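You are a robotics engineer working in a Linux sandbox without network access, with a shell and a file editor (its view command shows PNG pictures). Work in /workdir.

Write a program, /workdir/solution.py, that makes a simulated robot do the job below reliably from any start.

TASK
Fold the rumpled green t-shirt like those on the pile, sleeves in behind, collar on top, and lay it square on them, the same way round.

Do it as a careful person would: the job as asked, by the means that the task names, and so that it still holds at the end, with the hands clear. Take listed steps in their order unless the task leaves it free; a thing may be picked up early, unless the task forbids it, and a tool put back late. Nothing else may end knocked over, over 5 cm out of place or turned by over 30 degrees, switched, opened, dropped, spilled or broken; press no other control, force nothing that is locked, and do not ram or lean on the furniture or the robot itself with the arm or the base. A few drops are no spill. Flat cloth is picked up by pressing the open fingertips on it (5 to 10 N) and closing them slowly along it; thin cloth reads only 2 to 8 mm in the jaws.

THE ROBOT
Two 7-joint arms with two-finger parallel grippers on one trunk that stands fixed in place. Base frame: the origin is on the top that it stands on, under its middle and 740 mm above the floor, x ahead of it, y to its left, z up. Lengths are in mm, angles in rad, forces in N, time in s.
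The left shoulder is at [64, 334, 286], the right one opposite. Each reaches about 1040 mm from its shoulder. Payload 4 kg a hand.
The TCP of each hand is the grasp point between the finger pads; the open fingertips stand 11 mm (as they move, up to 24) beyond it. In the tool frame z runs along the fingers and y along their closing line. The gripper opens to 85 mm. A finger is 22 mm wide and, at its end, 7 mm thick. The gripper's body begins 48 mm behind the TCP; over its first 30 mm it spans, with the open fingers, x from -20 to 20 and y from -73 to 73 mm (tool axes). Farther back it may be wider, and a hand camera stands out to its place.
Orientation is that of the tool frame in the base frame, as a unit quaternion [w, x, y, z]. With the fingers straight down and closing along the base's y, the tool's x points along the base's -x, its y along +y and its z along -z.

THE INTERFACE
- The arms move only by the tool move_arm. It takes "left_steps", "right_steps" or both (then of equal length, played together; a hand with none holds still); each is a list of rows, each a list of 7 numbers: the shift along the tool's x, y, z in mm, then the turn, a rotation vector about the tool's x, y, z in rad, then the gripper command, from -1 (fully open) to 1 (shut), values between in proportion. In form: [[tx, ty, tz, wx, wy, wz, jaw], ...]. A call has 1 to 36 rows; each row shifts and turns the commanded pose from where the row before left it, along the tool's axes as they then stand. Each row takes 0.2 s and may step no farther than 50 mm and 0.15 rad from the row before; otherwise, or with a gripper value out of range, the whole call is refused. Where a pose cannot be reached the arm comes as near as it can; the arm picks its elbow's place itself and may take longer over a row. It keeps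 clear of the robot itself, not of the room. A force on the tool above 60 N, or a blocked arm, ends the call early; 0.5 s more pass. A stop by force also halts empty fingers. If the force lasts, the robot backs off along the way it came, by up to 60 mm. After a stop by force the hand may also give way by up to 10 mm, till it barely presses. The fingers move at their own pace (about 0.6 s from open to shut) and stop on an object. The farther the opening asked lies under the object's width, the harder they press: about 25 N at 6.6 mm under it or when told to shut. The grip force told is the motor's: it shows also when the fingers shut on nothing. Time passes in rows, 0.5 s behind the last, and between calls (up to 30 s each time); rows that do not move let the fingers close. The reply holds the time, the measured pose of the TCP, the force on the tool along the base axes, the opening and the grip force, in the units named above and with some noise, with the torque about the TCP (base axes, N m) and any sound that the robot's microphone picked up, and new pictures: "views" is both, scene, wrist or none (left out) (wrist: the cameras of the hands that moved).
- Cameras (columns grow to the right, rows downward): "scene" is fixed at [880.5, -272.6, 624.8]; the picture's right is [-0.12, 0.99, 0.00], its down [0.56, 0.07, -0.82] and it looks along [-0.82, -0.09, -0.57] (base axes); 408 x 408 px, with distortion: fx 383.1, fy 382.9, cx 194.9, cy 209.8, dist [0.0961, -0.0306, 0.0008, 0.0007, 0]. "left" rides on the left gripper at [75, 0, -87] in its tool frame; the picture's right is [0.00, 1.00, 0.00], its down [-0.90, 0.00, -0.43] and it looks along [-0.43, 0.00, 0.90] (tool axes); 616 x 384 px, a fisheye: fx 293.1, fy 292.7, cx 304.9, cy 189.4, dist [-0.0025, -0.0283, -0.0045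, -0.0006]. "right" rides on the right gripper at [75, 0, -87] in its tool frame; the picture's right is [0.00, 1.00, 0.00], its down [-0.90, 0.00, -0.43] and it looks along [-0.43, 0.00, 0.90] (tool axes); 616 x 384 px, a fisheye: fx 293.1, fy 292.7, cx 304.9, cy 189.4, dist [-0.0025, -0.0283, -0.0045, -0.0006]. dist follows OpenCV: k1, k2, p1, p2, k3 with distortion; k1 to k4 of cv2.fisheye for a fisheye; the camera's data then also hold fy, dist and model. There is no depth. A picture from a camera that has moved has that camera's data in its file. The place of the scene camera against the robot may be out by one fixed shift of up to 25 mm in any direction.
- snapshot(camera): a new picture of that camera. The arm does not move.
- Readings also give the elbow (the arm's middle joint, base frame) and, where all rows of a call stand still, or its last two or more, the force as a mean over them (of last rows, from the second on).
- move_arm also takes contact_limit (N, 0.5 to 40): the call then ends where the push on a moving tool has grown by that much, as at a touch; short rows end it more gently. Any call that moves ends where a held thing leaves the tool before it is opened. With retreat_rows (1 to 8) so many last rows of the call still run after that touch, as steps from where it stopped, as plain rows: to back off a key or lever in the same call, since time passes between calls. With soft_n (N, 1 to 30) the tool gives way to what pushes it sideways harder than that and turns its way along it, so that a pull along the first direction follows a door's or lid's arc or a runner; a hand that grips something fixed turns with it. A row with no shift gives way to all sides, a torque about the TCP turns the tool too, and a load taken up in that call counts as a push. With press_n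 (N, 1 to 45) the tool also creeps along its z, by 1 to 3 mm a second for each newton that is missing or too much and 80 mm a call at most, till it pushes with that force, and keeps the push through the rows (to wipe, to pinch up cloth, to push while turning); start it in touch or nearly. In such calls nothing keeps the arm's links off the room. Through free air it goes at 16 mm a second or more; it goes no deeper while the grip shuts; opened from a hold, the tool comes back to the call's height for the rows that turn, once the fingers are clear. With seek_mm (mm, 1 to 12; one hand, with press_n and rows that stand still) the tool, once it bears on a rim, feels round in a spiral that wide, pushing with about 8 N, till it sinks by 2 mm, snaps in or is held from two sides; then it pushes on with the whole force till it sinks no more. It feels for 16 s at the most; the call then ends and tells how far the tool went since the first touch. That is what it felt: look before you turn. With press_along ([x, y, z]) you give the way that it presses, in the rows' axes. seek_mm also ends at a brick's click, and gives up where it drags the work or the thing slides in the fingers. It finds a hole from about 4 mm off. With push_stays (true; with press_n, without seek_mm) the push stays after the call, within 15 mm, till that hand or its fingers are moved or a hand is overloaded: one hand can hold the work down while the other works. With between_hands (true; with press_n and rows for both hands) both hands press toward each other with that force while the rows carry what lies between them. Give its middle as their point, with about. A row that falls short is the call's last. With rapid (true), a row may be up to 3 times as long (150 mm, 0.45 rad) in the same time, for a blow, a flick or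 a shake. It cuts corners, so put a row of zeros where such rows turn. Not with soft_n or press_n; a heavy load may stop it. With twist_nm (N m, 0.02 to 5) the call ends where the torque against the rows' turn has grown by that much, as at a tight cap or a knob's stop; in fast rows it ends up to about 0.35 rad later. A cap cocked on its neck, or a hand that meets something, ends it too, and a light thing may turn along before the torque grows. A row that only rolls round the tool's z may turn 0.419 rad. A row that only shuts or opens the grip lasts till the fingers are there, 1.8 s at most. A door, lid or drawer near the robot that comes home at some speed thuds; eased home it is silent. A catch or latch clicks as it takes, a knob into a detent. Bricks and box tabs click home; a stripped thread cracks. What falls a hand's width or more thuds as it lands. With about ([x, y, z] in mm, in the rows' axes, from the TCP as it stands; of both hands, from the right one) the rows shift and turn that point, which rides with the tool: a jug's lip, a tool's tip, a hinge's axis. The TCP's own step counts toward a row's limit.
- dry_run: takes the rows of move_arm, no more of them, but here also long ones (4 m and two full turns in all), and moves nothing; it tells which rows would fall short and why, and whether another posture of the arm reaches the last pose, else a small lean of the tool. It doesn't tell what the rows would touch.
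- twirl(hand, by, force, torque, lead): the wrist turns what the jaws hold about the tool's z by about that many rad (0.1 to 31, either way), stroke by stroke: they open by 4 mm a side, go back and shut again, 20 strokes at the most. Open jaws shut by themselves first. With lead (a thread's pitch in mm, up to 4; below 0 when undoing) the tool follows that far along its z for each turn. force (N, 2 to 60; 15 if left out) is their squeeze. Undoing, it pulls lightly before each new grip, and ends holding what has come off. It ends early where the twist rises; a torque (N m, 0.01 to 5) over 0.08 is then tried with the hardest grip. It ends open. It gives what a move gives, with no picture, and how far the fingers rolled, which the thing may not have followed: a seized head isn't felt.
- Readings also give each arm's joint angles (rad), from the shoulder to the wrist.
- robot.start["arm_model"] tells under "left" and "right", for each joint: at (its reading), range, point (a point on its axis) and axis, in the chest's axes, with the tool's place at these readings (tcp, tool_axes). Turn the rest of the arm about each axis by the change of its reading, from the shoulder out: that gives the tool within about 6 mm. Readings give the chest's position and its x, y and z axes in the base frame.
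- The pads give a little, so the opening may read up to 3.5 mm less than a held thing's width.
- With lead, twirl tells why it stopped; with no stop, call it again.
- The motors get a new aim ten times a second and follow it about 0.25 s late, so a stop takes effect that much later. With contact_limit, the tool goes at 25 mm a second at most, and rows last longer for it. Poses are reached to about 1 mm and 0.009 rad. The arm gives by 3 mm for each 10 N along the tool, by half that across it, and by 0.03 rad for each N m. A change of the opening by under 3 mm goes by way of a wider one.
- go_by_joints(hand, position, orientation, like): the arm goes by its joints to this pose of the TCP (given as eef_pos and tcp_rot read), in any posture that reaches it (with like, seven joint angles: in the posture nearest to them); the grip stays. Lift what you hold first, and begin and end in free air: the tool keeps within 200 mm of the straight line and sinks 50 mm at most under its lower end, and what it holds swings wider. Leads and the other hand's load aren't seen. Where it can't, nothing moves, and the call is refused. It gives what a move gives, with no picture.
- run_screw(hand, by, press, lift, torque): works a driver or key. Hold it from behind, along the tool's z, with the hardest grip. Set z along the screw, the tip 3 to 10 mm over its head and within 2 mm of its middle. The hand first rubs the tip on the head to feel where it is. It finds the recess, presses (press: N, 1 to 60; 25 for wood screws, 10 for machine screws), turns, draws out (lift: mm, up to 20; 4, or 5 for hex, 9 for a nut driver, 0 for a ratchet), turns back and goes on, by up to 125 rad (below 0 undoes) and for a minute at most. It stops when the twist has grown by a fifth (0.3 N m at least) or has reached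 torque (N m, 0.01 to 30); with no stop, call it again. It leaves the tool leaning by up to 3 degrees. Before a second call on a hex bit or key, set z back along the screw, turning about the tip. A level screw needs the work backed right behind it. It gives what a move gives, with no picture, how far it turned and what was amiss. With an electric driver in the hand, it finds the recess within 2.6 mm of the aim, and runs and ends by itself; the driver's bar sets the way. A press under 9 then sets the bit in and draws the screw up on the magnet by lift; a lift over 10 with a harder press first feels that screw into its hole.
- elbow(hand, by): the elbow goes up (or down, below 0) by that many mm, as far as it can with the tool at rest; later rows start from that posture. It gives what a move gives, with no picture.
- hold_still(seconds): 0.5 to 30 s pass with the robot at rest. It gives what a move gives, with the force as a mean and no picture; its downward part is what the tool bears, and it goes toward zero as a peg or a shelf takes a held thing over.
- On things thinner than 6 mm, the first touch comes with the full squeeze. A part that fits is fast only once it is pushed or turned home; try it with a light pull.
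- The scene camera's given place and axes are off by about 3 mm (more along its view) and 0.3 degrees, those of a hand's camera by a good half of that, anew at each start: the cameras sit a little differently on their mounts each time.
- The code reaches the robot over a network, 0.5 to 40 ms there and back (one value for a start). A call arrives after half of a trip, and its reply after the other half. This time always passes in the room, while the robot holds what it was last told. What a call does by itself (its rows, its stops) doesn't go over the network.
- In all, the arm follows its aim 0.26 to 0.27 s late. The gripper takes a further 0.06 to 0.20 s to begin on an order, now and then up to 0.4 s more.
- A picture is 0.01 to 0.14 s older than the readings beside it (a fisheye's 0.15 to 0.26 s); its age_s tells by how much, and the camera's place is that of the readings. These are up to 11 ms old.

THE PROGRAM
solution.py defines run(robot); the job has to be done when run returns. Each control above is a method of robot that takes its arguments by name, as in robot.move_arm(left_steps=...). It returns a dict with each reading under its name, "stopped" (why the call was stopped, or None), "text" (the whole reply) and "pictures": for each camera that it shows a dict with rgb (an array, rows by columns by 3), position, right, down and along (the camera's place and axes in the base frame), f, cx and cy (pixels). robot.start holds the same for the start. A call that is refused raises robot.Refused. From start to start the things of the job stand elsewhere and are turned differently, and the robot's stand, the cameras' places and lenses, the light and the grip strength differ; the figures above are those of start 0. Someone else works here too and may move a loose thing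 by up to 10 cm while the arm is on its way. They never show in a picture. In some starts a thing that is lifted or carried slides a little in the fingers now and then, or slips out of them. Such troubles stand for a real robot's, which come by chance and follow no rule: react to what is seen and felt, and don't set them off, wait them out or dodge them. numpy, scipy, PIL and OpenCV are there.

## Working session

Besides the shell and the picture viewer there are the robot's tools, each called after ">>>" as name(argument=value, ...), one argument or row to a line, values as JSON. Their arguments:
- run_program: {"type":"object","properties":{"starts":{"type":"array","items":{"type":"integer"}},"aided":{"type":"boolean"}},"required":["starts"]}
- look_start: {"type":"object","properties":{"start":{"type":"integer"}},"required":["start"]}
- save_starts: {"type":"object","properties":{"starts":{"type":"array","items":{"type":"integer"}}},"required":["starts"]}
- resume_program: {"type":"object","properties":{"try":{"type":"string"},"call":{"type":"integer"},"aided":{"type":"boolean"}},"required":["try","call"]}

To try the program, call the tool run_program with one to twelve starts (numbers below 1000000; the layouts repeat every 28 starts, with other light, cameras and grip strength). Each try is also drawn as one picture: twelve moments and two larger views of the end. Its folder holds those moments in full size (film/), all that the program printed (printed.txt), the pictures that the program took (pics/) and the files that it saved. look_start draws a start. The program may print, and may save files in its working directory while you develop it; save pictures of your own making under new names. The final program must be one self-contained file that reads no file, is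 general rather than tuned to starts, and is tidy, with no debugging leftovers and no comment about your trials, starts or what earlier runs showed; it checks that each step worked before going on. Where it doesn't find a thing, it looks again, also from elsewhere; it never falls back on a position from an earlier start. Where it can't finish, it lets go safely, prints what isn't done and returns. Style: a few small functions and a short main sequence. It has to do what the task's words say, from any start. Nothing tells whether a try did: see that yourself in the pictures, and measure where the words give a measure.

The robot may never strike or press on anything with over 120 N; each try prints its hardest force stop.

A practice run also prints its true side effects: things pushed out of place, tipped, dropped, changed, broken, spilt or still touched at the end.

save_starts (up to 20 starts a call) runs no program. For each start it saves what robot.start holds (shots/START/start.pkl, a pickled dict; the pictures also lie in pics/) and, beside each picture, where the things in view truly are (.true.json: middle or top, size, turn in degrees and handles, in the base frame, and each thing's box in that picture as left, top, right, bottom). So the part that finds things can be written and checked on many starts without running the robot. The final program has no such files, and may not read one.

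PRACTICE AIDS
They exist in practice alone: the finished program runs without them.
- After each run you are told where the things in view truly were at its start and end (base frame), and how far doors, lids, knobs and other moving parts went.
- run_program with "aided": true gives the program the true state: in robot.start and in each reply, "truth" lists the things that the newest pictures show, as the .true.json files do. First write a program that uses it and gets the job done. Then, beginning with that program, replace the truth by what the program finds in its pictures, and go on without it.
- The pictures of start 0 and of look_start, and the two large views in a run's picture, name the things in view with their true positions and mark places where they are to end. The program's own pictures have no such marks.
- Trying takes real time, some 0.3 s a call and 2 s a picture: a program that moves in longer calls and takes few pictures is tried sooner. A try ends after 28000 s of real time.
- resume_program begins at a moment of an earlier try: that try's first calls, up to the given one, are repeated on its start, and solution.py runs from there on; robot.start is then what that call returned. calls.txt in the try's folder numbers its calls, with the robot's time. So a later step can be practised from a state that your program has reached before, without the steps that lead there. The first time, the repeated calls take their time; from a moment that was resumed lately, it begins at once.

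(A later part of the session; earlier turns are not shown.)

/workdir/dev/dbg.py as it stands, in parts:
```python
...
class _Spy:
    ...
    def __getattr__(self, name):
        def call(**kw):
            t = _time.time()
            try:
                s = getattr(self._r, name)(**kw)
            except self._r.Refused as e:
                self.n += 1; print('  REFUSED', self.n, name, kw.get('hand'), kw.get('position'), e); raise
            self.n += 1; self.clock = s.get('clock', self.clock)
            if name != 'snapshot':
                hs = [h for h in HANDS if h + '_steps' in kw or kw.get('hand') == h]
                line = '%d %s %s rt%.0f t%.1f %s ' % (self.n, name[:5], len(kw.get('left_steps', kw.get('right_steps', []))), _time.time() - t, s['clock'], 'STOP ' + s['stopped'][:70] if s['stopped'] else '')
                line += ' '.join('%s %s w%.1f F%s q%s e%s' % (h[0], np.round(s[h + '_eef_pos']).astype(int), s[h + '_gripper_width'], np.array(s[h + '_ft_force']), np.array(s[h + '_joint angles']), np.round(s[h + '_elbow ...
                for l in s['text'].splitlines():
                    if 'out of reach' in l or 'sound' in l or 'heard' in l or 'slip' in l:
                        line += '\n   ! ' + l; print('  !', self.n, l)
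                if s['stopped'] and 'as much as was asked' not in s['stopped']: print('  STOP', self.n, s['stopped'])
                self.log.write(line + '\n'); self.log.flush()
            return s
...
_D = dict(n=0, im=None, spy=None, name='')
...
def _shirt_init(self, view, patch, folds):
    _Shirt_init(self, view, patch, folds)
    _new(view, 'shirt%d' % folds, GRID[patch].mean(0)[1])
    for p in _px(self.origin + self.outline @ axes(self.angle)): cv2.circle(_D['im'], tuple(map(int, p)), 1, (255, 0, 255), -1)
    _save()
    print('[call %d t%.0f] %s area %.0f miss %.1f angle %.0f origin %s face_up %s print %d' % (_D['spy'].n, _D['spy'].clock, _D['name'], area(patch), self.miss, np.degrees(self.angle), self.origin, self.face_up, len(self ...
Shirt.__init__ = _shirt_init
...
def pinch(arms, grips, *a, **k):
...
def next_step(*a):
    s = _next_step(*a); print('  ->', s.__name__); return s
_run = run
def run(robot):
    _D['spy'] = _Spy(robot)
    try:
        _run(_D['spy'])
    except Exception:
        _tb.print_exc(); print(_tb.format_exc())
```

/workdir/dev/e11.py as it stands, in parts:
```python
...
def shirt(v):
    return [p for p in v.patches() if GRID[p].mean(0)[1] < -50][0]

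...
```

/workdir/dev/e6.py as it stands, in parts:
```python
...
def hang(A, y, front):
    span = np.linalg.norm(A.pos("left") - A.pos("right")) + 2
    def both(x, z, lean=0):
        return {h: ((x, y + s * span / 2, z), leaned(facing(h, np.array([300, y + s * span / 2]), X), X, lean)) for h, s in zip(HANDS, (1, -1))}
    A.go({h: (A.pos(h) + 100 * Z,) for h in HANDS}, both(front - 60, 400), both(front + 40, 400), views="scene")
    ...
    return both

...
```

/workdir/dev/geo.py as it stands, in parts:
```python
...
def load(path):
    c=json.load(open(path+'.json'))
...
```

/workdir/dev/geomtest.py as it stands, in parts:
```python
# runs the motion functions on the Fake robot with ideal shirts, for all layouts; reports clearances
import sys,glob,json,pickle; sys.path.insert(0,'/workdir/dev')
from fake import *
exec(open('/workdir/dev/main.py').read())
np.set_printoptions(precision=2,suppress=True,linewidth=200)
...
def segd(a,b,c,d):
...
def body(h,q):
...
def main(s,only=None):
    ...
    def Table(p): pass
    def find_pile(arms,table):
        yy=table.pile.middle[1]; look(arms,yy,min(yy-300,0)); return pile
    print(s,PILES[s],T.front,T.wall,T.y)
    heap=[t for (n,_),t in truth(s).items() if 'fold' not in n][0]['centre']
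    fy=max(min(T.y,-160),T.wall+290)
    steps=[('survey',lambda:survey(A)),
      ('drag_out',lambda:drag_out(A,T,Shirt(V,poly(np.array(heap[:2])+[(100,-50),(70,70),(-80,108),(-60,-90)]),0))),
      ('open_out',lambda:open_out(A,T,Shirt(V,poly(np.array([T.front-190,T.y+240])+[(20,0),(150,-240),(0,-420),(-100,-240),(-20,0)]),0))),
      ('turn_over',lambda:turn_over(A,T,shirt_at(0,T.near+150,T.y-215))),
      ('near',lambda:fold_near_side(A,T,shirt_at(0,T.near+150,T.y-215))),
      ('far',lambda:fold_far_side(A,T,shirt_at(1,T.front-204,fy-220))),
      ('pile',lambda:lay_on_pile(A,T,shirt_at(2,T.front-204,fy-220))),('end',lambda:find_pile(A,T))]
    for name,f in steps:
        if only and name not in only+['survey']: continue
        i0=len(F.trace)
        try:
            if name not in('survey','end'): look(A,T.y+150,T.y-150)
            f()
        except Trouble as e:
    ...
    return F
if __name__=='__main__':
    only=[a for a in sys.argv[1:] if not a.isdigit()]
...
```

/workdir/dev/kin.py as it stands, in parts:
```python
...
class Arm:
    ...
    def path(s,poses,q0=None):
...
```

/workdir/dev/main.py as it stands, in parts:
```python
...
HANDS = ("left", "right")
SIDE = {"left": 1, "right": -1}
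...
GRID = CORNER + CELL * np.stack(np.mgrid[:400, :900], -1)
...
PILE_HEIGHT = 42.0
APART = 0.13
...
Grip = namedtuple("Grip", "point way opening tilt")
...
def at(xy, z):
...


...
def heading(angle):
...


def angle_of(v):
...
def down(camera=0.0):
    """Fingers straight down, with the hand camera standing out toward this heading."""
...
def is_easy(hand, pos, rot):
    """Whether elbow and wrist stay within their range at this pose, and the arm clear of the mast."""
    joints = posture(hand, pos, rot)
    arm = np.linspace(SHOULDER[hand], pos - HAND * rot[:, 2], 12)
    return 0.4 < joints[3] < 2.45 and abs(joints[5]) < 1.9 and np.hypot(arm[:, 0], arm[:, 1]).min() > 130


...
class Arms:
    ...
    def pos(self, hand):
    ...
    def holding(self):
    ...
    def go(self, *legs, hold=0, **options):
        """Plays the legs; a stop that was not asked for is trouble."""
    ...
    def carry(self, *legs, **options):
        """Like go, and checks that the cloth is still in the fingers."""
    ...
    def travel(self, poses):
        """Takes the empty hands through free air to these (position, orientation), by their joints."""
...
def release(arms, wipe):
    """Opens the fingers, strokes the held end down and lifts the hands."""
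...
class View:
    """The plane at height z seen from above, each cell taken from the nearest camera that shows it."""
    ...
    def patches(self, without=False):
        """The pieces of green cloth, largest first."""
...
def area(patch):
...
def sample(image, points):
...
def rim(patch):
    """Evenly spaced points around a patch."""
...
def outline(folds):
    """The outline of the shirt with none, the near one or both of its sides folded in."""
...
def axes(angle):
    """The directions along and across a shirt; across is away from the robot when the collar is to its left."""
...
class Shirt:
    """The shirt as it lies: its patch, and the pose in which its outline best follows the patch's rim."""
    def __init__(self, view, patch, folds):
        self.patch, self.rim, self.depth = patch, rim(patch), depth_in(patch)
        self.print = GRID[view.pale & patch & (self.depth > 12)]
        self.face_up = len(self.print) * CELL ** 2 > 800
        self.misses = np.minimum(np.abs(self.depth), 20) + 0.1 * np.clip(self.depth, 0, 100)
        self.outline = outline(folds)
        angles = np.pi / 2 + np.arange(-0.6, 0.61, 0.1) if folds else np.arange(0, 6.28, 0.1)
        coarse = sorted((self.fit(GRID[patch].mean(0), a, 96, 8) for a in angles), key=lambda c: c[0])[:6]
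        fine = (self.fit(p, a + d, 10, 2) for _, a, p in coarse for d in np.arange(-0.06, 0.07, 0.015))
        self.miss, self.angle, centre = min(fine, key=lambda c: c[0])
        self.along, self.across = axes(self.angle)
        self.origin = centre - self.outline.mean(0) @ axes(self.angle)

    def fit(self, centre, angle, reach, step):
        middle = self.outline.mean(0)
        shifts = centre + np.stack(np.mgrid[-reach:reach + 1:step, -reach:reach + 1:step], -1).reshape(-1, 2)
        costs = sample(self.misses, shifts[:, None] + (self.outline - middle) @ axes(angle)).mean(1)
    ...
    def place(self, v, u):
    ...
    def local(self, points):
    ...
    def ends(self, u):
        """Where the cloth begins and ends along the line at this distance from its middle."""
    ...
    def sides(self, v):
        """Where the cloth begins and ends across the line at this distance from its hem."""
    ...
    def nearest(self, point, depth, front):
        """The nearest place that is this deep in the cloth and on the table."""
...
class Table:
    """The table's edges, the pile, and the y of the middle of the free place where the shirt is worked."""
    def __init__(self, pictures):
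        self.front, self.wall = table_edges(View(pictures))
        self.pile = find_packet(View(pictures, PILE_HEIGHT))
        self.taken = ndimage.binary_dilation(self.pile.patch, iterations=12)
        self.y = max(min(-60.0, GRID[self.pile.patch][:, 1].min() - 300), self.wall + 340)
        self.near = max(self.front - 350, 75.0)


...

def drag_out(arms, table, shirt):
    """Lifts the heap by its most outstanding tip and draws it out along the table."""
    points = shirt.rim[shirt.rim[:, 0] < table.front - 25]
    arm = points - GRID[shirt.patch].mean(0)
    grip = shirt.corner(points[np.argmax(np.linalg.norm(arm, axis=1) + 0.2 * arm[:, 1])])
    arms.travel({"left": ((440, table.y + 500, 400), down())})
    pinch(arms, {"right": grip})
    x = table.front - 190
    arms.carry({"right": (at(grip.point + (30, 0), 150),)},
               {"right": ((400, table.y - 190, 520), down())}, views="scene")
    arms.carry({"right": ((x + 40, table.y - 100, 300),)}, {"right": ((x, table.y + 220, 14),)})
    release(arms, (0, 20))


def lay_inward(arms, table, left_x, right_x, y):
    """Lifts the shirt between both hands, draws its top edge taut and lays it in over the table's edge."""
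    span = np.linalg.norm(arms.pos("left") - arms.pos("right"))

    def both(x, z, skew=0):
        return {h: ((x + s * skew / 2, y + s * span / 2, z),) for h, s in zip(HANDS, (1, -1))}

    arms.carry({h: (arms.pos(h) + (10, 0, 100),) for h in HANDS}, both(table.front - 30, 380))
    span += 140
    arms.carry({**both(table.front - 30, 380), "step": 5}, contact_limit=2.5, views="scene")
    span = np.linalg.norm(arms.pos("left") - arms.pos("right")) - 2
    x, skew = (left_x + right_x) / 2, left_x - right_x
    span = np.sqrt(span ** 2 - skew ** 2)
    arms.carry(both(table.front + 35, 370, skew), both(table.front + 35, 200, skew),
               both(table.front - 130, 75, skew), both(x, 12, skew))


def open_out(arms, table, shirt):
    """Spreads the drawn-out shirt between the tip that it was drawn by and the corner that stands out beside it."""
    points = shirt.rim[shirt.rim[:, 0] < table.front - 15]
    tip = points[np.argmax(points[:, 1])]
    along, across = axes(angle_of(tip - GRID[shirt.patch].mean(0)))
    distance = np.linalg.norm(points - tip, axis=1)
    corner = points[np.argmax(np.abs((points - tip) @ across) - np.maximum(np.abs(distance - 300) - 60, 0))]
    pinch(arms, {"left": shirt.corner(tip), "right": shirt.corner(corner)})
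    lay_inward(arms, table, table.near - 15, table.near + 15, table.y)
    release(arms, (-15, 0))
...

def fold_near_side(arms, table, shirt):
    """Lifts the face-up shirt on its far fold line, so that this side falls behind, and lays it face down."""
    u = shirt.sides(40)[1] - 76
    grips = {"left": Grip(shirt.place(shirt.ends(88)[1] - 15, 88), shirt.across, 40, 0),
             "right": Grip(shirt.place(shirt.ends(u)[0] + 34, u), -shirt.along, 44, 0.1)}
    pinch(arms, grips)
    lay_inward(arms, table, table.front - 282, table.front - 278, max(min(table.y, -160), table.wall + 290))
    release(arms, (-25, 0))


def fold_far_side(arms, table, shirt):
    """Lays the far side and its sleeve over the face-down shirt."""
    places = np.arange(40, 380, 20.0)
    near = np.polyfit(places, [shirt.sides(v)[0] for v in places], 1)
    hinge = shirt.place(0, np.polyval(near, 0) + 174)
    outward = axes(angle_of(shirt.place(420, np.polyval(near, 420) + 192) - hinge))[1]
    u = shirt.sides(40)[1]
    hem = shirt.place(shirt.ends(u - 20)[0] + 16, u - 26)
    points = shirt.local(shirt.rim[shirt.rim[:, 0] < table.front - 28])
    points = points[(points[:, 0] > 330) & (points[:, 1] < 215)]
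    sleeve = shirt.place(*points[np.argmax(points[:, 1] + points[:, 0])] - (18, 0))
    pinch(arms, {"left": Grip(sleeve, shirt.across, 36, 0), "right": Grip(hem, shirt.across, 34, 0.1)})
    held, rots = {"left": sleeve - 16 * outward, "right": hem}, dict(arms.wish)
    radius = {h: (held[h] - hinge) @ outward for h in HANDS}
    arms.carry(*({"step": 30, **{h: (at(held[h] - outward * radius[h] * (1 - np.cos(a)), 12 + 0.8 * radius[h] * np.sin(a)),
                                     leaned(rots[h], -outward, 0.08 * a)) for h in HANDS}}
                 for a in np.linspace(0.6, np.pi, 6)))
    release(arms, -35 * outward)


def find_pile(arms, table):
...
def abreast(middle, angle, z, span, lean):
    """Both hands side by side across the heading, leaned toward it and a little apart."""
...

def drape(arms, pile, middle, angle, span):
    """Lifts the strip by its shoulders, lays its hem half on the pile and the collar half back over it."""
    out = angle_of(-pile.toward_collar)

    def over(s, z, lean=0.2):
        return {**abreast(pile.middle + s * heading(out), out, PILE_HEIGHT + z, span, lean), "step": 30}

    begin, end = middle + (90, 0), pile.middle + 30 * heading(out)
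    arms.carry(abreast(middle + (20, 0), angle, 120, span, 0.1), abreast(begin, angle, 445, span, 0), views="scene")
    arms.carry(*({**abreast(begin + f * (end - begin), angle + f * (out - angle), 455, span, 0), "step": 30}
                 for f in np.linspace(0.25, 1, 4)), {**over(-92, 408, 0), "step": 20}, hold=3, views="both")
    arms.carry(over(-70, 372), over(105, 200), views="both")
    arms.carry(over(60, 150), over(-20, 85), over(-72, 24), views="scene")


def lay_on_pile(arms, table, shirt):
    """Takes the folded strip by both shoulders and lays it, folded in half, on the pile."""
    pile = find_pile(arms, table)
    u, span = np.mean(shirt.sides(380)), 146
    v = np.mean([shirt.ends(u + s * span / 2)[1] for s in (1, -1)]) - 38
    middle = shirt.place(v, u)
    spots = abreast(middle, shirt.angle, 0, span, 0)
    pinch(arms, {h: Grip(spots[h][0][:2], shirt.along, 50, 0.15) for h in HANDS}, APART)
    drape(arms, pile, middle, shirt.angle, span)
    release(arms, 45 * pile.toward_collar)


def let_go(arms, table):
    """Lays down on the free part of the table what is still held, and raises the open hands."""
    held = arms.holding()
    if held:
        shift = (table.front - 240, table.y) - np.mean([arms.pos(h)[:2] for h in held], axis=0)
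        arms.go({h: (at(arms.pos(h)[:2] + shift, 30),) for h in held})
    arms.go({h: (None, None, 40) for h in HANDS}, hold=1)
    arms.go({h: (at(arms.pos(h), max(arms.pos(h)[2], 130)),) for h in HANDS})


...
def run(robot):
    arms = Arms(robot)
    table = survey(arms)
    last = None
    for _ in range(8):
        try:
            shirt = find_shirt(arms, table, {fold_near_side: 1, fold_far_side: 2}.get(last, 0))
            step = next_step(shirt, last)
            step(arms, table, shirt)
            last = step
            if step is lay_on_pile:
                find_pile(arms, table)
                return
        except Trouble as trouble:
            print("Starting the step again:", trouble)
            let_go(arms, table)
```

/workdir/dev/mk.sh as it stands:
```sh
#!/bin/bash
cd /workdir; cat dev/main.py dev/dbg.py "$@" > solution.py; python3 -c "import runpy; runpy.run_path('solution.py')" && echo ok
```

View /tmp/a.png

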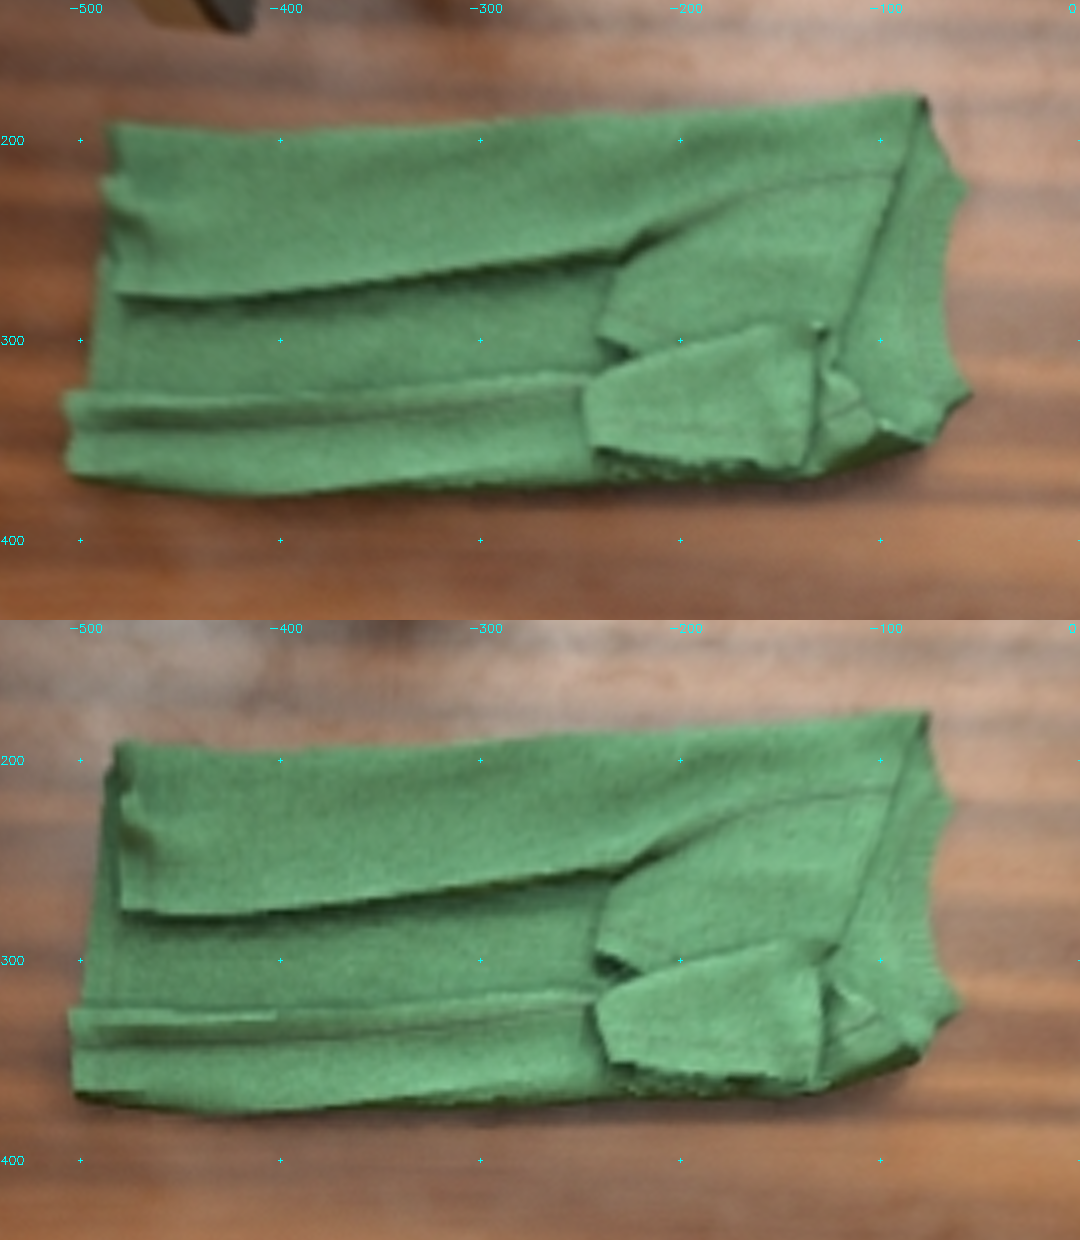

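View /tmp/m.png

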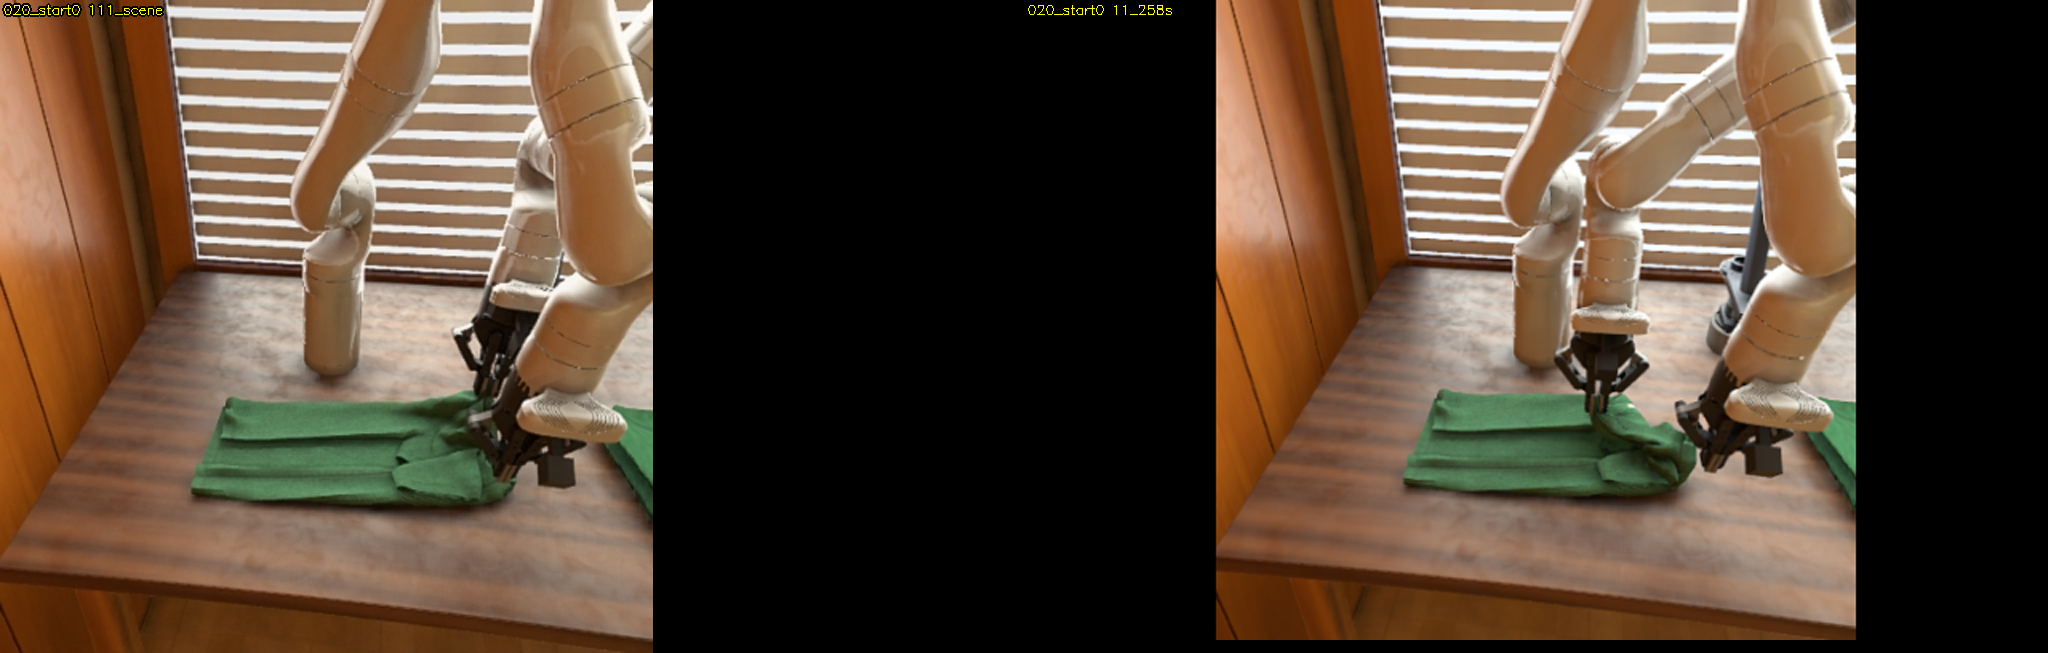

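```bash
cd /workdir
python3 - <<'EOF'
p='/workdir/dev/main.py'; s=open(p).read()
def sub(a,b,new):
    global s
    i=s.index(a); j=s.index(b,i); s=s[:i]+new+s[j:]
s=s.replace(".min() > 130",".min() > 105")
s=s.replace(', views="scene"','').replace(', views="both"','')
s=s.replace('''        self.origin = centre - self.outline.mean(0) @ axes(self.angle)
''','''        self.origin = centre - self.outline.mean(0) @ axes(self.angle)
        v, u = self.outline.T
        misses = np.minimum(np.abs(sample(self.depth, self.origin + self.outline @ axes(self.angle))), 40)
        self.side_miss, self.hem_miss = misses[(u > 30) & (v > 30)].mean(), misses[(v < 5) & (u > -90)].mean()
''')
sub("def drag_out(","def fold_near_side(",'''def drag_out(arms, table, shirt):
    """Lifts the heap by its most outstanding tip and draws it out along the table."""
    points = shirt.rim[shirt.rim[:, 0] < table.front - 25]
    arm = points - GRID[shirt.patch].mean(0)
    grip = shirt.corner(points[np.argmax(np.linalg.norm(arm, axis=1) + 0.2 * arm[:, 1])])
    arms.travel({"left": ((440, table.y + 500, 400), down())})
    pinch(arms, {"right": grip})
    arms.carry({"right": (at(grip.point + (30, 0), 150),)},
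               {"right": ((table.front - 80, max(table.y - 330, table.wall + 120), 500), down())})
    arms.carry({"right": ((table.front - 200, table.y + 220, 14),)})
    release(arms, (0, 20))


def lay_inward(arms, table, left_x, right_x, y):
    """Lifts the shirt between both hands, draws its top edge taut and lays it in over the table's edge."""
    span = np.linalg.norm(arms.pos("left") - arms.pos("right")) - 10

    def both(x, z, skew=0):
        return {h: ((x + s * skew / 2, y + s * span / 2, z),) for h, s in zip(HANDS, (1, -1))}

    arms.carry({h: (arms.pos(h) + (10, -4 * SIDE[h], 100),) for h in HANDS}, both(table.front - 30, 380))
    span += 200
    arms.carry({**both(table.front - 30, 380), "step": 3}, contact_limit=2)
    span = np.linalg.norm(arms.pos("left") - arms.pos("right")) - 4
    x, skew = (left_x + right_x) / 2, left_x - right_x
    span = np.sqrt(span ** 2 - skew ** 2)
    arms.carry(both(table.front + 35, 370, skew), both(table.front + 35, 200, skew),
               both(table.front - 130, 75, skew), both(x, 12, skew))


def open_out(arms, table, shirt):
    """Spreads the drawn-out shirt between its two ends, which are a sleeve and the opposite corner of the hem."""
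    points = shirt.rim[shirt.rim[:, 0] < table.front - 15]
    tip = points[np.argmax(points[:, 1])]
    corner = points[np.argmax(np.linalg.norm(points - tip, axis=1))]
    pinch(arms, {"left": shirt.corner(tip, 38), "right": shirt.corner(corner, 38)})
    lay_inward(arms, table, table.near + 10, table.near + 55, table.y)
    release(arms, (-15, 0))


def turn_over(arms, table, shirt):
    """Takes the far side by shoulder and hem and lays the shirt down again, flatter and on its other face."""
    points = shirt.rim[(shirt.rim[:, 0] < table.front - 15) & (shirt.local(shirt.rim)[:, 0] < 130)]
    corner = points[np.argmax(points @ (shirt.across - shirt.along))]
    shoulder = shirt.nearest(shirt.place(385, 140), 16, table.front)
    pinch(arms, {"left": Grip(shoulder, shirt.across, 46, 0), "right": shirt.corner(corner, 36)})
    lay_inward(arms, table, table.near + 15, table.near, table.y)
    release(arms, (-25, 0))


# Folding

''')
s=s.replace("u = shirt.sides(40)[1] - 76","u = shirt.sides(40)[1] - 68")
s=s.replace("shirt.ends(88)[1] - 15, 88), shirt.across, 40, 0)","shirt.ends(90)[1] - 15, 90), shirt.across, 44, 0)")
s=s.replace("table.front - 282, table.front - 278,","table.near + 38, table.near + 48,")
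sub("    hem = shirt.place(shirt.ends(u - 20)","    radius = ",'''    hem = shirt.place(shirt.ends(u - 20)[0] + 16, u - 28)
    points = shirt.local(shirt.rim)
    tip = shirt.corner(shirt.place(*points[np.argmax(points[:, 1] + 0.3 * points[:, 0])]))
    sleeve = tip.point - tip.way * max(0, tip.point[0] + tip.opening * tip.way[0] + 4 - table.front) / tip.way[0]
    pinch(arms, {"left": Grip(sleeve, shirt.across, 42, 0.08), "right": Grip(hem, shirt.across, 36, 0.1)})
    held, rots = {"left": sleeve, "right": hem}, dict(arms.wish)
''')
sub("def drape(","def let_go(",'''def drape(arms, pile, middle, angle, span):
    """Lifts the strip by its shoulders, lays its hem half on the pile and the collar half back over it."""
    out = angle_of(-pile.toward_collar)

    def over(s, z, lean=0.2):
        return {**abreast(pile.middle + s * heading(out), out, PILE_HEIGHT + z, span, lean), "step": 30}

    begin, end = middle + (110, 0), pile.middle + 30 * heading(out)
    arms.carry({**abreast(middle - 25 * heading(angle), angle, 80, span, 0.1), "step": 20},
               {**abreast(middle + (20, -90), angle, 260, span, 0), "step": 35}, abreast(begin, angle, 435, span, 0))
    arms.carry(*({**abreast(begin + f * (end - begin), angle + f * (out - angle), 445, span, 0), "step": 30}
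                 for f in np.linspace(0.25, 1, 4)), {**over(-92, 396, 0), "step": 20}, hold=3)
    arms.carry(over(-70, 360), over(105, 190))
    arms.carry(over(60, 140), over(-15, 80), over(-60, 24))


def lay_on_pile(arms, table, shirt):
    """Takes the folded strip by both shoulders and lays it, folded in half, on the pile."""
    pile = find_pile(arms, table)
    u, span = np.mean(shirt.sides(380)), 146
    v = np.mean([shirt.ends(u + s * span / 2)[1] for s in (1, -1)]) - 50
    middle = shirt.place(v, u)
    spots = abreast(middle, shirt.angle, 0, span, 0)
    pinch(arms, {h: Grip(spots[h][0][:2], shirt.along, 62, 0.14) for h in HANDS}, APART)
    drape(arms, pile, middle, shirt.angle, span - 4)
    release(arms, 60 * pile.toward_collar)


''')
sub("def let_go(","def run(",'''def let_go(arms):
    """Lowers what is still held to the table, opens the hands and raises them."""
    if arms.holding():
        back = min(0, 330 - np.mean([arms.pos(h)[0] for h in HANDS if arms.opening[h] == 0]))
        arms.go({h: (at(arms.pos(h) + back * X, 40),) for h in HANDS if arms.opening[h] == 0})
    arms.go({h: (None, None, 40) for h in HANDS}, hold=1)
    arms.go({h: (at(arms.pos(h), max(arms.pos(h)[2], 130)),) for h in HANDS})


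def next_step(shirt, last):
    """The step that suits the shirt as it lies."""
    if last is fold_far_side and shirt.miss < 9:
        return lay_on_pile
    if last is fold_near_side and shirt.miss < 11:
        return fold_far_side
    if last is drag_out:
        return open_out
    if shirt.side_miss < 16 and area(shirt.patch) > 65000 and shirt.along[1] > 0.2:
        flat = shirt.side_miss < 9 and shirt.hem_miss < 9 and area(shirt.patch) > 115000
        return fold_near_side if shirt.face_up and flat else turn_over
    return drag_out


''')
s=s.replace("let_go(arms, table)","let_go(arms)")
s=s.replace("for _ in range(8):","for _ in range(9):")
open(p,'w').write(s)

p='/workdir/dev/dbg.py'; s=open(p).read()
s=s.replace("            t = _time.time()\n","""            t = _time.time()
            if name == 'move_arm' and 'views' not in kw:
                st = _D.get('step')
                if 'contact_limit' in kw: kw['views'] = 'scene'
                elif st == 'lay_on_pile' and (kw.get('left_steps') or [[0]])[-1][-1] > -0.9: kw['views'] = 'both'
                elif st == 'fold_far_side' and 'press_n' not in kw and (kw.get('left_steps') or [[0]])[-1][-1] > 0.9: kw['views'] = 'both'
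""")
s=s.replace("print('  ->', s.__name__)","print('  ->', s.__name__); _D['step'] = s.__name__")
s=s.replace("miss %.1f angle","miss %.1f side %.1f hem %.1f angle").replace("self.miss, np.degrees","self.miss, self.side_miss, self.hem_miss, np.degrees")
s=s.replace("_tb.print_exc(); print(_tb.format_exc())","print(_tb.format_exc()[-700:])")
open(p,'w').write(s)
EOF
cat > dev/refit.py <<'EOF'
# refits the shirt on the looks of earlier runs: refit.py run...
import sys,glob,re,os; sys.path.insert(0,'/workdir/dev')
from geo import load
exec(open('/workdir/dev/main.py').read())
np.set_printoptions(precision=1,suppress=True)
def looks(run):
    ns=sorted(os.path.basename(f)[:3] for f in glob.glob(f'{run}/pics/*_left.png'))[1:]
    for n in ns:
        try: p=[load(f'{run}/pics/{n}_{h}') for h in HANDS]
        except Exception: continue
        if all(abs(q['position'][2]-505)<25 and q['position'][0]>500 for q in p): yield n,p
if __name__=='__main__':
  for run in sys.argv[1:]:
    L=list(looks(run)); T=Table(L[0][1]); print(run,T.front,T.wall,T.y)
    for n,p in L[1:]:
        v=View(p); ps=v.patches(without=T.taken)
        if not ps: continue
        s=Shirt(v,ps[0],0)
        print(n,'area %.0f miss %.1f side %.1f hem %.1f angle %.0f'%(area(s.patch),s.miss,s.side_miss,s.hem_miss,np.degrees(s.angle)),s.face_up,next_step(s,None).__name__)
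EOF
python3 dev/refit.py runs/020_start{0,1,2,6}
```

```text
runs/020_start0 492.0 -664.0 -270.0
010 area 33856 miss 16.8 side 28.3 hem 21.3 angle 274 False drag_out
024 area 63288 miss 16.0 side 19.1 hem 19.2 angle 112 False drag_out
042 area 118908 miss 9.7 side 4.6 hem 25.8 angle 51 True turn_over
059 area 127368 miss 10.5 side 4.4 hem 13.3 angle 79 False turn_over
074 area 136512 miss 6.2 side 4.4 hem 2.6 angle 89 True fold_near_side
089 area 109232 miss 10.0 side 3.7 hem 4.8 angle 83 False turn_over
102 area 78028 miss 13.5 side 14.8 hem 12.5 angle 272 False drag_out
105 area 77280 miss 13.5 side 14.7 hem 12.1 angle 272 False drag_out
runs/020_start1 490.0 -416.0 -60.0
009 area 33840 miss 17.0 side 28.6 hem 21.4 angle 270 False drag_out
024 area 57184 miss 16.1 side 33.4 hem 40.0 angle 209 False drag_out
041 area 123180 miss 9.8 side 3.8 hem 21.5 angle 55 True turn_over
059 area 128412 miss 9.6 side 2.9 hem 12.0 angle 83 False turn_over
074 area 131828 miss 8.5 side 3.4 hem 4.6 angle 84 True fold_near_side
089 area 133380 miss 8.1 side 4.3 hem 5.0 angle 84 False turn_over
104 area 137744 miss 6.6 side 5.2 hem 4.2 angle 87 True fold_near_side
118 area 104640 miss 11.2 side 3.4 hem 11.4 angle 85 False turn_over
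runs/020_start2 492.0 -464.0 -60.0
009 area 35044 miss 16.9 side 16.0 hem 40.0 angle 94 False drag_out
024 area 58652 miss 15.7 side 16.8 hem 40.0 angle 0 False drag_out
041 area 81684 miss 13.8 side 15.8 hem 40.0 angle 26 True turn_over
056 area 63960 miss 15.6 side 18.7 hem 40.0 angle 13 True drag_out
071 area 80096 miss 14.1 side 15.9 hem 40.0 angle 22 True turn_over
084 area 60140 miss 15.7 side 31.0 hem 40.0 angle 196 False drag_out
099 area 133260 miss 11.2 side 9.3 hem 30.2 angle 86 True turn_over
113 area 124812 miss 8.8 side 2.8 hem 3.5 angle 89 False turn_over
runs/020_start6 490.0 -754.0 -260.0
010 area 34256 miss 16.8 side 28.2 hem 21.1 angle 279 False drag_out
024 area 53696 miss 16.1 side 33.4 hem 40.0 angle 201 False drag_out
042 area 75656 miss 14.0 side 16.4 hem 40.0 angle 22 True drag_out
057 area 50988 miss 15.9 side 33.1 hem 40.0 angle 197 False drag_out
071 area 38800 miss 15.4 side 37.1 hem 40.0 angle 276 False drag_out
086 area 126412 miss 11.2 side 14.6 hem 34.4 angle 284 False drag_out
099 area 63880 miss 15.4 side 23.3 hem 40.0 angle 205 False drag_out
113 area 34160 miss 16.4 side 40.0 hem 26.4 angle 190 False drag_out
```

```bash
cd /workdir; sed -i 's/(20,0),(150,-240),(0,-420),(-100,-240),(-20,0)/(20,0),(150,-280),(80,-460),(-50,-280),(-20,0)/; s/T.front-204,fy-220/T.near+112,fy-220/g' dev/geomtest.py; python3 dev/geomtest.py 0 8 1 15 2>&1 | cut -c1-170
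```

```text
0 (257, 152, 11) 487 -670 -262.0
  survey          n 30 arm  400 hand-hand  cam  241 wall   72 wr pole  301 own  389 ex  122 q6 1.84 L q3 0.2 q7 -0.1..2.2  R q3 0.4 q7 -2.3..-0.4
  drag_out        n 86 arm  307 hand-fore  cam  254 wall   82 tc pole  242 own  220 ex  137 q6 1.90 L q3 0.0 q7 -0.8..-0.1  R q3 0.7 q7 -0.9..0.7
  open_out        n 82 arm  277 hand-base  cam  241 wall  121 wr pole  125 own  185 ex   87 q6 1.88 L q3 0.1 q7 -1.0..-0.2  R q3 0.2 q7 -0.9..0.9
  turn_over       n 81 arm  247 hand-base  cam  181 wall  112 wr pole  113 own  149 ex   87 q6 1.88 L q3 0.1 q7 -1.0..0.9  R q3 0.2 q7 0.2..1.3
  near            n 82 arm  233 hand-base  cam  155 wall  123 wr pole  113 own  149 ex   93 q6 1.88 L q3 0.0 q7 -0.8..0.8  R q3 0.2 q7 0.2..1.2
  far             n 67 arm  219 fore-up    cam  120 wall  121 wr pole  109 own  174 ex   92 q6 1.88 L q3 0.2 q7 -0.8..0.8  R q3 0.2 q7 0.2..2.2
  pile            n133 arm  102 fore-fore  cam    5 wall  141 wr pole  118 own  154 ex  -51 q6 1.90 L q3 0.7 q7 -1.6..1.8  R q3 0.2 q7 -2.6..2.2
  end             n 18 arm  164 hand-hand  cam   16 wall  338 el pole  183 own  154 ex   71 q6 1.84 L q3 0.6 q7 -0.4..1.3  R q3 0.1 q7 -2.3..-0.4
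8 (226, 149, 5) 487 -770 -254.0
  survey          n 30 arm  376 fore-fore  cam  241 wall  143 wr pole  256 own  397 ex  118 q6 1.84 L q3 0.4 q7 -0.1..2.2  R q3 0.4 q7 -2.3..-0.4
  drag_out        n 86 arm  307 hand-fore  cam  254 wall  148 tc pole  274 own  174 ex  136 q6 1.88 L q3 0.0 q7 -0.8..-0.1  R q3 0.4 q7 -1.3..0.9
  open_out        n 82 arm  284 hand-base  cam  242 wall  229 wr pole  126 own  181 ex   86 q6 1.86 L q3 0.1 q7 -1.0..-0.2  R q3 0.4 q7 -1.2..0.8
  turn_over       n 81 arm  254 hand-base  cam  182 wall  223 wr pole  114 own  144 ex   86 q6 1.88 L q3 0.1 q7 -1.0..0.9  R q3 0.2 q7 0.2..1.2
  near            n 82 arm  239 hand-up    cam  156 wall  231 wr pole  114 own  144 ex   93 q6 1.86 L q3 0.0 q7 -0.8..0.9  R q3 0.2 q7 0.2..1.2
  far             n 67 arm  226 fore-up    cam  120 wall  231 wr pole  110 own  170 ex   91 q6 1.86 L q3 0.2 q7 -0.8..0.8  R q3 0.2 q7 0.2..2.1
  pile            n133 arm  105 fore-fore  cam    5 wall  252 wr pole  119 own  138 ex  -53 q6 1.89 L q3 0.8 q7 -1.6..2.0  R q3 0.2 q7 -2.8..2.1
  end             n 18 arm  167 hand-hand  cam   26 wall  437 el pole  147 own  138 ex   97 q6 1.84 L q3 0.7 q7 -0.4..1.5  R q3 0.1 q7 -2.5..-0.4
1 (310, 429, 10) 487 -420 -60.0
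  survey          n 31 arm  366 fore-fore  cam  238 wall   33 wr pole  287 own  400 ex  126 q6 1.84 L q3 0.3 q7 -0.1..2.4  R q3 1.1 q7 -2.6..-0.4
  drag_out        n 85 arm  254 up-fore    cam  244 wall   23 el pole  187 own  340 ex  138 q6 1.88 L q3 0.0 q7 -0.5..0.3  R q3 0.5 q7 -1.1..-0.0
  open_out        n 82 arm  254 up-fore    cam  243 wall   42 el pole  187 own  166 ex  130 q6 1.88 L q3 0.2 q7 -0.5..0.3  R q3 0.1 q7 -1.1..0.2
  turn_over       n 81 arm  292 fore-hand  cam  186 wall   47 el pole  172 own  138 ex   85 q6 1.88 L q3 0.3 q7 -0.5..1.2  R q3 0.1 q7 -0.3..0.8
  near            n 82 arm  276 hand-hand  cam  151 wall   21 wr pole  159 own  138 ex   85 q6 1.88 L q3 0.1 q7 -0.5..1.0  R q3 0.1 q7 -0.3..0.7
  far             n 67 arm  300 fore-fore  cam  121 wall   23 wr pole  136 own  140 ex   84 q6 1.88 L q3 0.2 q7 -0.5..0.9  R q3 0.1 q7 -0.3..1.6
  pile            n145 arm  148 hand-fore  cam    3 wall   31 el pole  130 own  198 ex  -70 q6 2.04 L q3 2.1 q7 -1.4..2.3  R q3 0.2 q7 -2.6..1.5
  end             n 18 arm  165 base-hand  cam   14 wall  160 el pole  171 own  198 ex   -9 q6 1.87 L q3 1.7 q7 0.2..1.7  R q3 0.1 q7 -2.6..-0.7
15 (295, 402, 4) 487 -420 -60.0
  survey          n 31 arm  400 fore-fore  cam  244 wall  -13 wr pole  299 own  385 ex  126 q6 1.84 L q3 0.3 q7 -0.1..2.4  R q3 1.0 q7 -2.6..-0.4
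  drag_out        n 85 arm  254 up-fore    cam  244 wall    5 el pole  152 own  298 ex  138 q6 1.88 L q3 0.0 q7 -0.5..0.3  R q3 0.6 q7 -1.1..-0.0
  open_out        n 82 arm  254 up-fore    cam  243 wall   42 el pole  174 own  166 ex  130 q6 1.88 L q3 0.2 q7 -0.5..0.3  R q3 0.1 q7 -1.1..0.2
  turn_over       n 81 arm  292 fore-hand  cam  186 wall   47 el pole  172 own  138 ex   85 q6 1.88 L q3 0.3 q7 -0.5..1.2  R q3 0.1 q7 -0.3..0.8
  near            n 82 arm  276 hand-hand  cam  151 wall   21 wr pole  159 own  138 ex   85 q6 1.88 L q3 0.1 q7 -0.5..1.0  R q3 0.1 q7 -0.3..0.7
  far             n 67 arm  300 fore-fore  cam  121 wall   23 wr pole  136 own  140 ex   84 q6 1.88 L q3 0.2 q7 -0.5..0.9  R q3 0.1 q7 -0.3..1.6
  pile            n143 arm  141 base-hand  cam    3 wall   31 el pole  130 own  176 ex  -74 q6 2.04 L q3 2.1 q7 -1.4..2.3  R q3 0.2 q7 -2.8..1.5
  end             n 18 arm  141 base-hand  cam   14 wall  160 el pole  148 own  177 ex    9 q6 1.87 L q3 1.7 q7 0.2..1.9  R q3 0.1 q7 -2.7..-0.7
```

```bash
cd /workdir; python3 - <<'EOF'
p='/workdir/dev/main.py'; s=open(p).read()
s=s.replace("shirt.side_miss < 16 and","shirt.side_miss < 12 and")
s=s.replace('''        self.y = max(min(-60.0, GRID[self.pile.patch][:, 1].min() - 300), self.wall + 340)
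''','''        self.end = min(GRID[self.pile.patch][:, 1].min() - 80, 230.0)
        self.y = max(min(-60.0, self.end - 220), self.wall + 340)
''')
s=s.replace("max(table.y - 330, table.wall + 120), 500)","max(table.end - 550, table.wall + 140), 500)").replace("(table.front - 200, table.y + 220, 14)","(table.front - 180, table.end, 14)")
s=s.replace('''{"left": ((440, table.y + 500, 400), down())}''','''{"left": ((440, table.end + 280, 400), down())}''')
s=s.replace('''    arms.carry({**abreast(middle - 25 * heading(angle), angle, 80, span, 0.1), "step": 20},
               {**abreast(middle + (20, -90), angle, 260, span, 0), "step": 35}, abreast(begin, angle, 435, span, 0))''','''    arms.carry({**abreast(middle + (10, -10), angle, 80, span, 0.1), "step": 20}, abreast(begin, angle, 435, span, 0))''')
open(p,'w').write(s)
EOF
sed -i 's/T.front-190,T.y+240/T.front-180,T.end+20/' dev/geomtest.py; python3 dev/geomtest.py pile drag_out 12 13 16 17 5 15 2>&1 | cut -c1-170 | grep -v survey; dev/mk.sh
```

```text
12 (283, 143, -27) 487 -770 -290.0
  drag_out        n 86 arm  297 hand-fore  cam  257 wall  112 tc pole  282 own  175 ex  144 q6 1.87 L q3 0.0 q7 -0.9..-0.1  R q3 0.3 q7 -1.1..0.9
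  pile            n134 arm  101 hand-fore  cam    6 wall  280 wr pole  115 own  183 ex  -33 q6 1.90 L q3 0.2 q7 -1.6..2.1  R q3 0.3 q7 -2.9..0.3
13 (260, 132, -4) 487 -670 -270.0
  drag_out        n 86 arm  297 hand-fore  cam  256 wall  101 tc pole  220 own  200 ex  139 q6 1.90 L q3 0.0 q7 -0.8..-0.1  R q3 1.0 q7 -0.7..0.7
  pile            n131 arm  104 hand-fore  cam    5 wall  200 wr pole  118 own  154 ex  -52 q6 1.88 L q3 0.5 q7 -1.6..1.9  R q3 0.3 q7 -2.8..0.2
16 (255, 128, 14) 487 -770 -290.0
  drag_out        n 86 arm  297 hand-fore  cam  257 wall  112 tc pole  282 own  162 ex  144 q6 1.87 L q3 0.0 q7 -0.9..-0.1  R q3 0.3 q7 -1.1..0.9
  pile            n131 arm  101 hand-fore  cam    7 wall  280 wr pole  115 own  173 ex  -41 q6 1.89 L q3 0.6 q7 -1.6..1.7  R q3 0.3 q7 -2.5..0.3
17 (340, 76, -6) 487 -770 -328.0
  drag_out        n 86 arm  297 hand-fore  cam  264 wall  103 tc pole  272 own  226 ex  154 q6 1.89 L q3 0.0 q7 -0.9..-0.1  R q3 0.4 q7 -0.9..0.8
  pile            n131 arm   97 hand-fore  cam    7 wall  242 wr pole  112 own  247 ex    3 q6 1.89 L q3 0.1 q7 -1.6..1.5  R q3 0.2 q7 -2.7..0.4
5 (286, 414, 10) 487 -470 -60.0
  drag_out        n 87 arm  235 up-fore    cam  244 wall   67 el pole  176 own  336 ex  154 q6 1.88 L q3 0.0 q7 -0.5..0.4  R q3 0.5 q7 -1.1..0.0
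  pile            n144 arm  133 hand-hand  cam    3 wall  114 el pole  134 own  170 ex  -94 q6 2.04 L q3 2.1 q7 -1.6..2.3  R q3 0.2 q7 -2.7..-0.3
15 (295, 402, 4) 487 -420 -60.0
  drag_out        n 85 arm  236 up-fore    cam  244 wall    8 el pole  152 own  302 ex  153 q6 1.88 L q3 0.0 q7 -0.5..0.4  R q3 0.5 q7 -1.1..-0.1
  pile            n141 arm  141 base-hand  cam    3 wall   64 el pole  131 own  176 ex  -74 q6 2.04 L q3 2.1 q7 -1.4..2.3  R q3 0.2 q7 -2.8..-0.3
ok
```

```bash
cd /workdir; python3 - <<'EOF'
import sys; sys.path.insert(0,'/workdir/dev'); sys.argv=['x']
exec(open('/workdir/dev/geomtest.py').read().split("if __name__")[0])
F=main(13,['pile'])
for i,t in enumerate(F.trace[60:]):
    L,R=body('left',t['left']),body('right',t['right'])
    aa=min((segd(*a,*b),k+'-'+m) for k,a in L[0].items() for m,b in R[0].items())
    if aa[0]<135: print(i,'%.0f'%aa[0],aa[1],L[3].round(),R[3].round(),L[6].round(),R[6].round())
EOF
```

```text
13 (260, 132, -4) 487 -670 -270.0
  survey          n 30 arm  394 fore-fore  cam  241 wall  124 wr pole  323 own  394 ex  125 q6 1.84 L q3 0.3 q7 -0.1..2.2  R q3 0.7 q7 -2.4..-0.4
  pile            n131 arm  104 hand-fore  cam    5 wall  200 wr pole  118 own  154 ex  -52 q6 1.88 L q3 0.5 q7 -1.6..1.9  R q3 0.2 q7 -2.8..0.2
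46 130 fore-fore [ 241. -122.  301.] [ 389. -123.  301.] [115. 186. 677.] [ 160. -277.  691.]
47 120 fore-fore [ 253. -122.  340.] [ 400. -122.  341.] [118. 187. 677.] [ 158. -280.  692.]
48 114 fore-fore [ 264. -121.  380.] [ 411. -121.  380.] [121. 184. 675.] [ 161. -280.  691.]
49 109 hand-fore [ 275. -120.  419.] [ 422. -121.  419.] [128. 174. 671.] [ 169. -278.  689.]
50 104 hand-fore [ 286. -119.  459.] [ 432. -120.  459.] [137. 157. 662.] [ 182. -273.  684.]
51 124 hand-fore [283. -96. 461.] [ 427. -112.  461.] [130. 187. 675.] [ 180. -271.  685.]
```

```bash
cd /workdir; python3 - <<'EOF'
p='/workdir/dev/main.py'; s=open(p).read()
s=s.replace("middle + (110, 0), pile.middle","middle + (100, 45), pile.middle")
open(p,'w').write(s)
EOF
python3 dev/geomtest.py pile 12 13 16 17 2>&1 | cut -c1-170 | grep -v survey; dev/mk.sh
```

```text
12 (283, 143, -27) 487 -770 -290.0
  pile            n134 arm  116 hand-fore  cam    4 wall  280 wr pole  115 own  183 ex  -29 q6 1.89 L q3 0.3 q7 -1.6..2.1  R q3 0.2 q7 -2.9..0.3
13 (260, 132, -4) 487 -670 -270.0
  pile            n130 arm  123 hand-fore  cam    5 wall  200 wr pole  118 own  154 ex  -42 q6 1.89 L q3 0.6 q7 -1.6..1.9  R q3 0.2 q7 -2.8..0.2
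16 (255, 128, 14) 487 -770 -290.0
  pile            n130 arm  116 hand-fore  cam    6 wall  280 wr pole  115 own  173 ex  -32 q6 1.89 L q3 0.7 q7 -1.6..1.7  R q3 0.2 q7 -2.5..0.3
17 (340, 76, -6) 487 -770 -328.0
  pile            n130 arm  102 hand-fore  cam    6 wall  242 wr pole  112 own  247 ex    6 q6 1.89 L q3 0.1 q7 -1.6..1.5  R q3 0.2 q7 -2.7..0.4
ok
```

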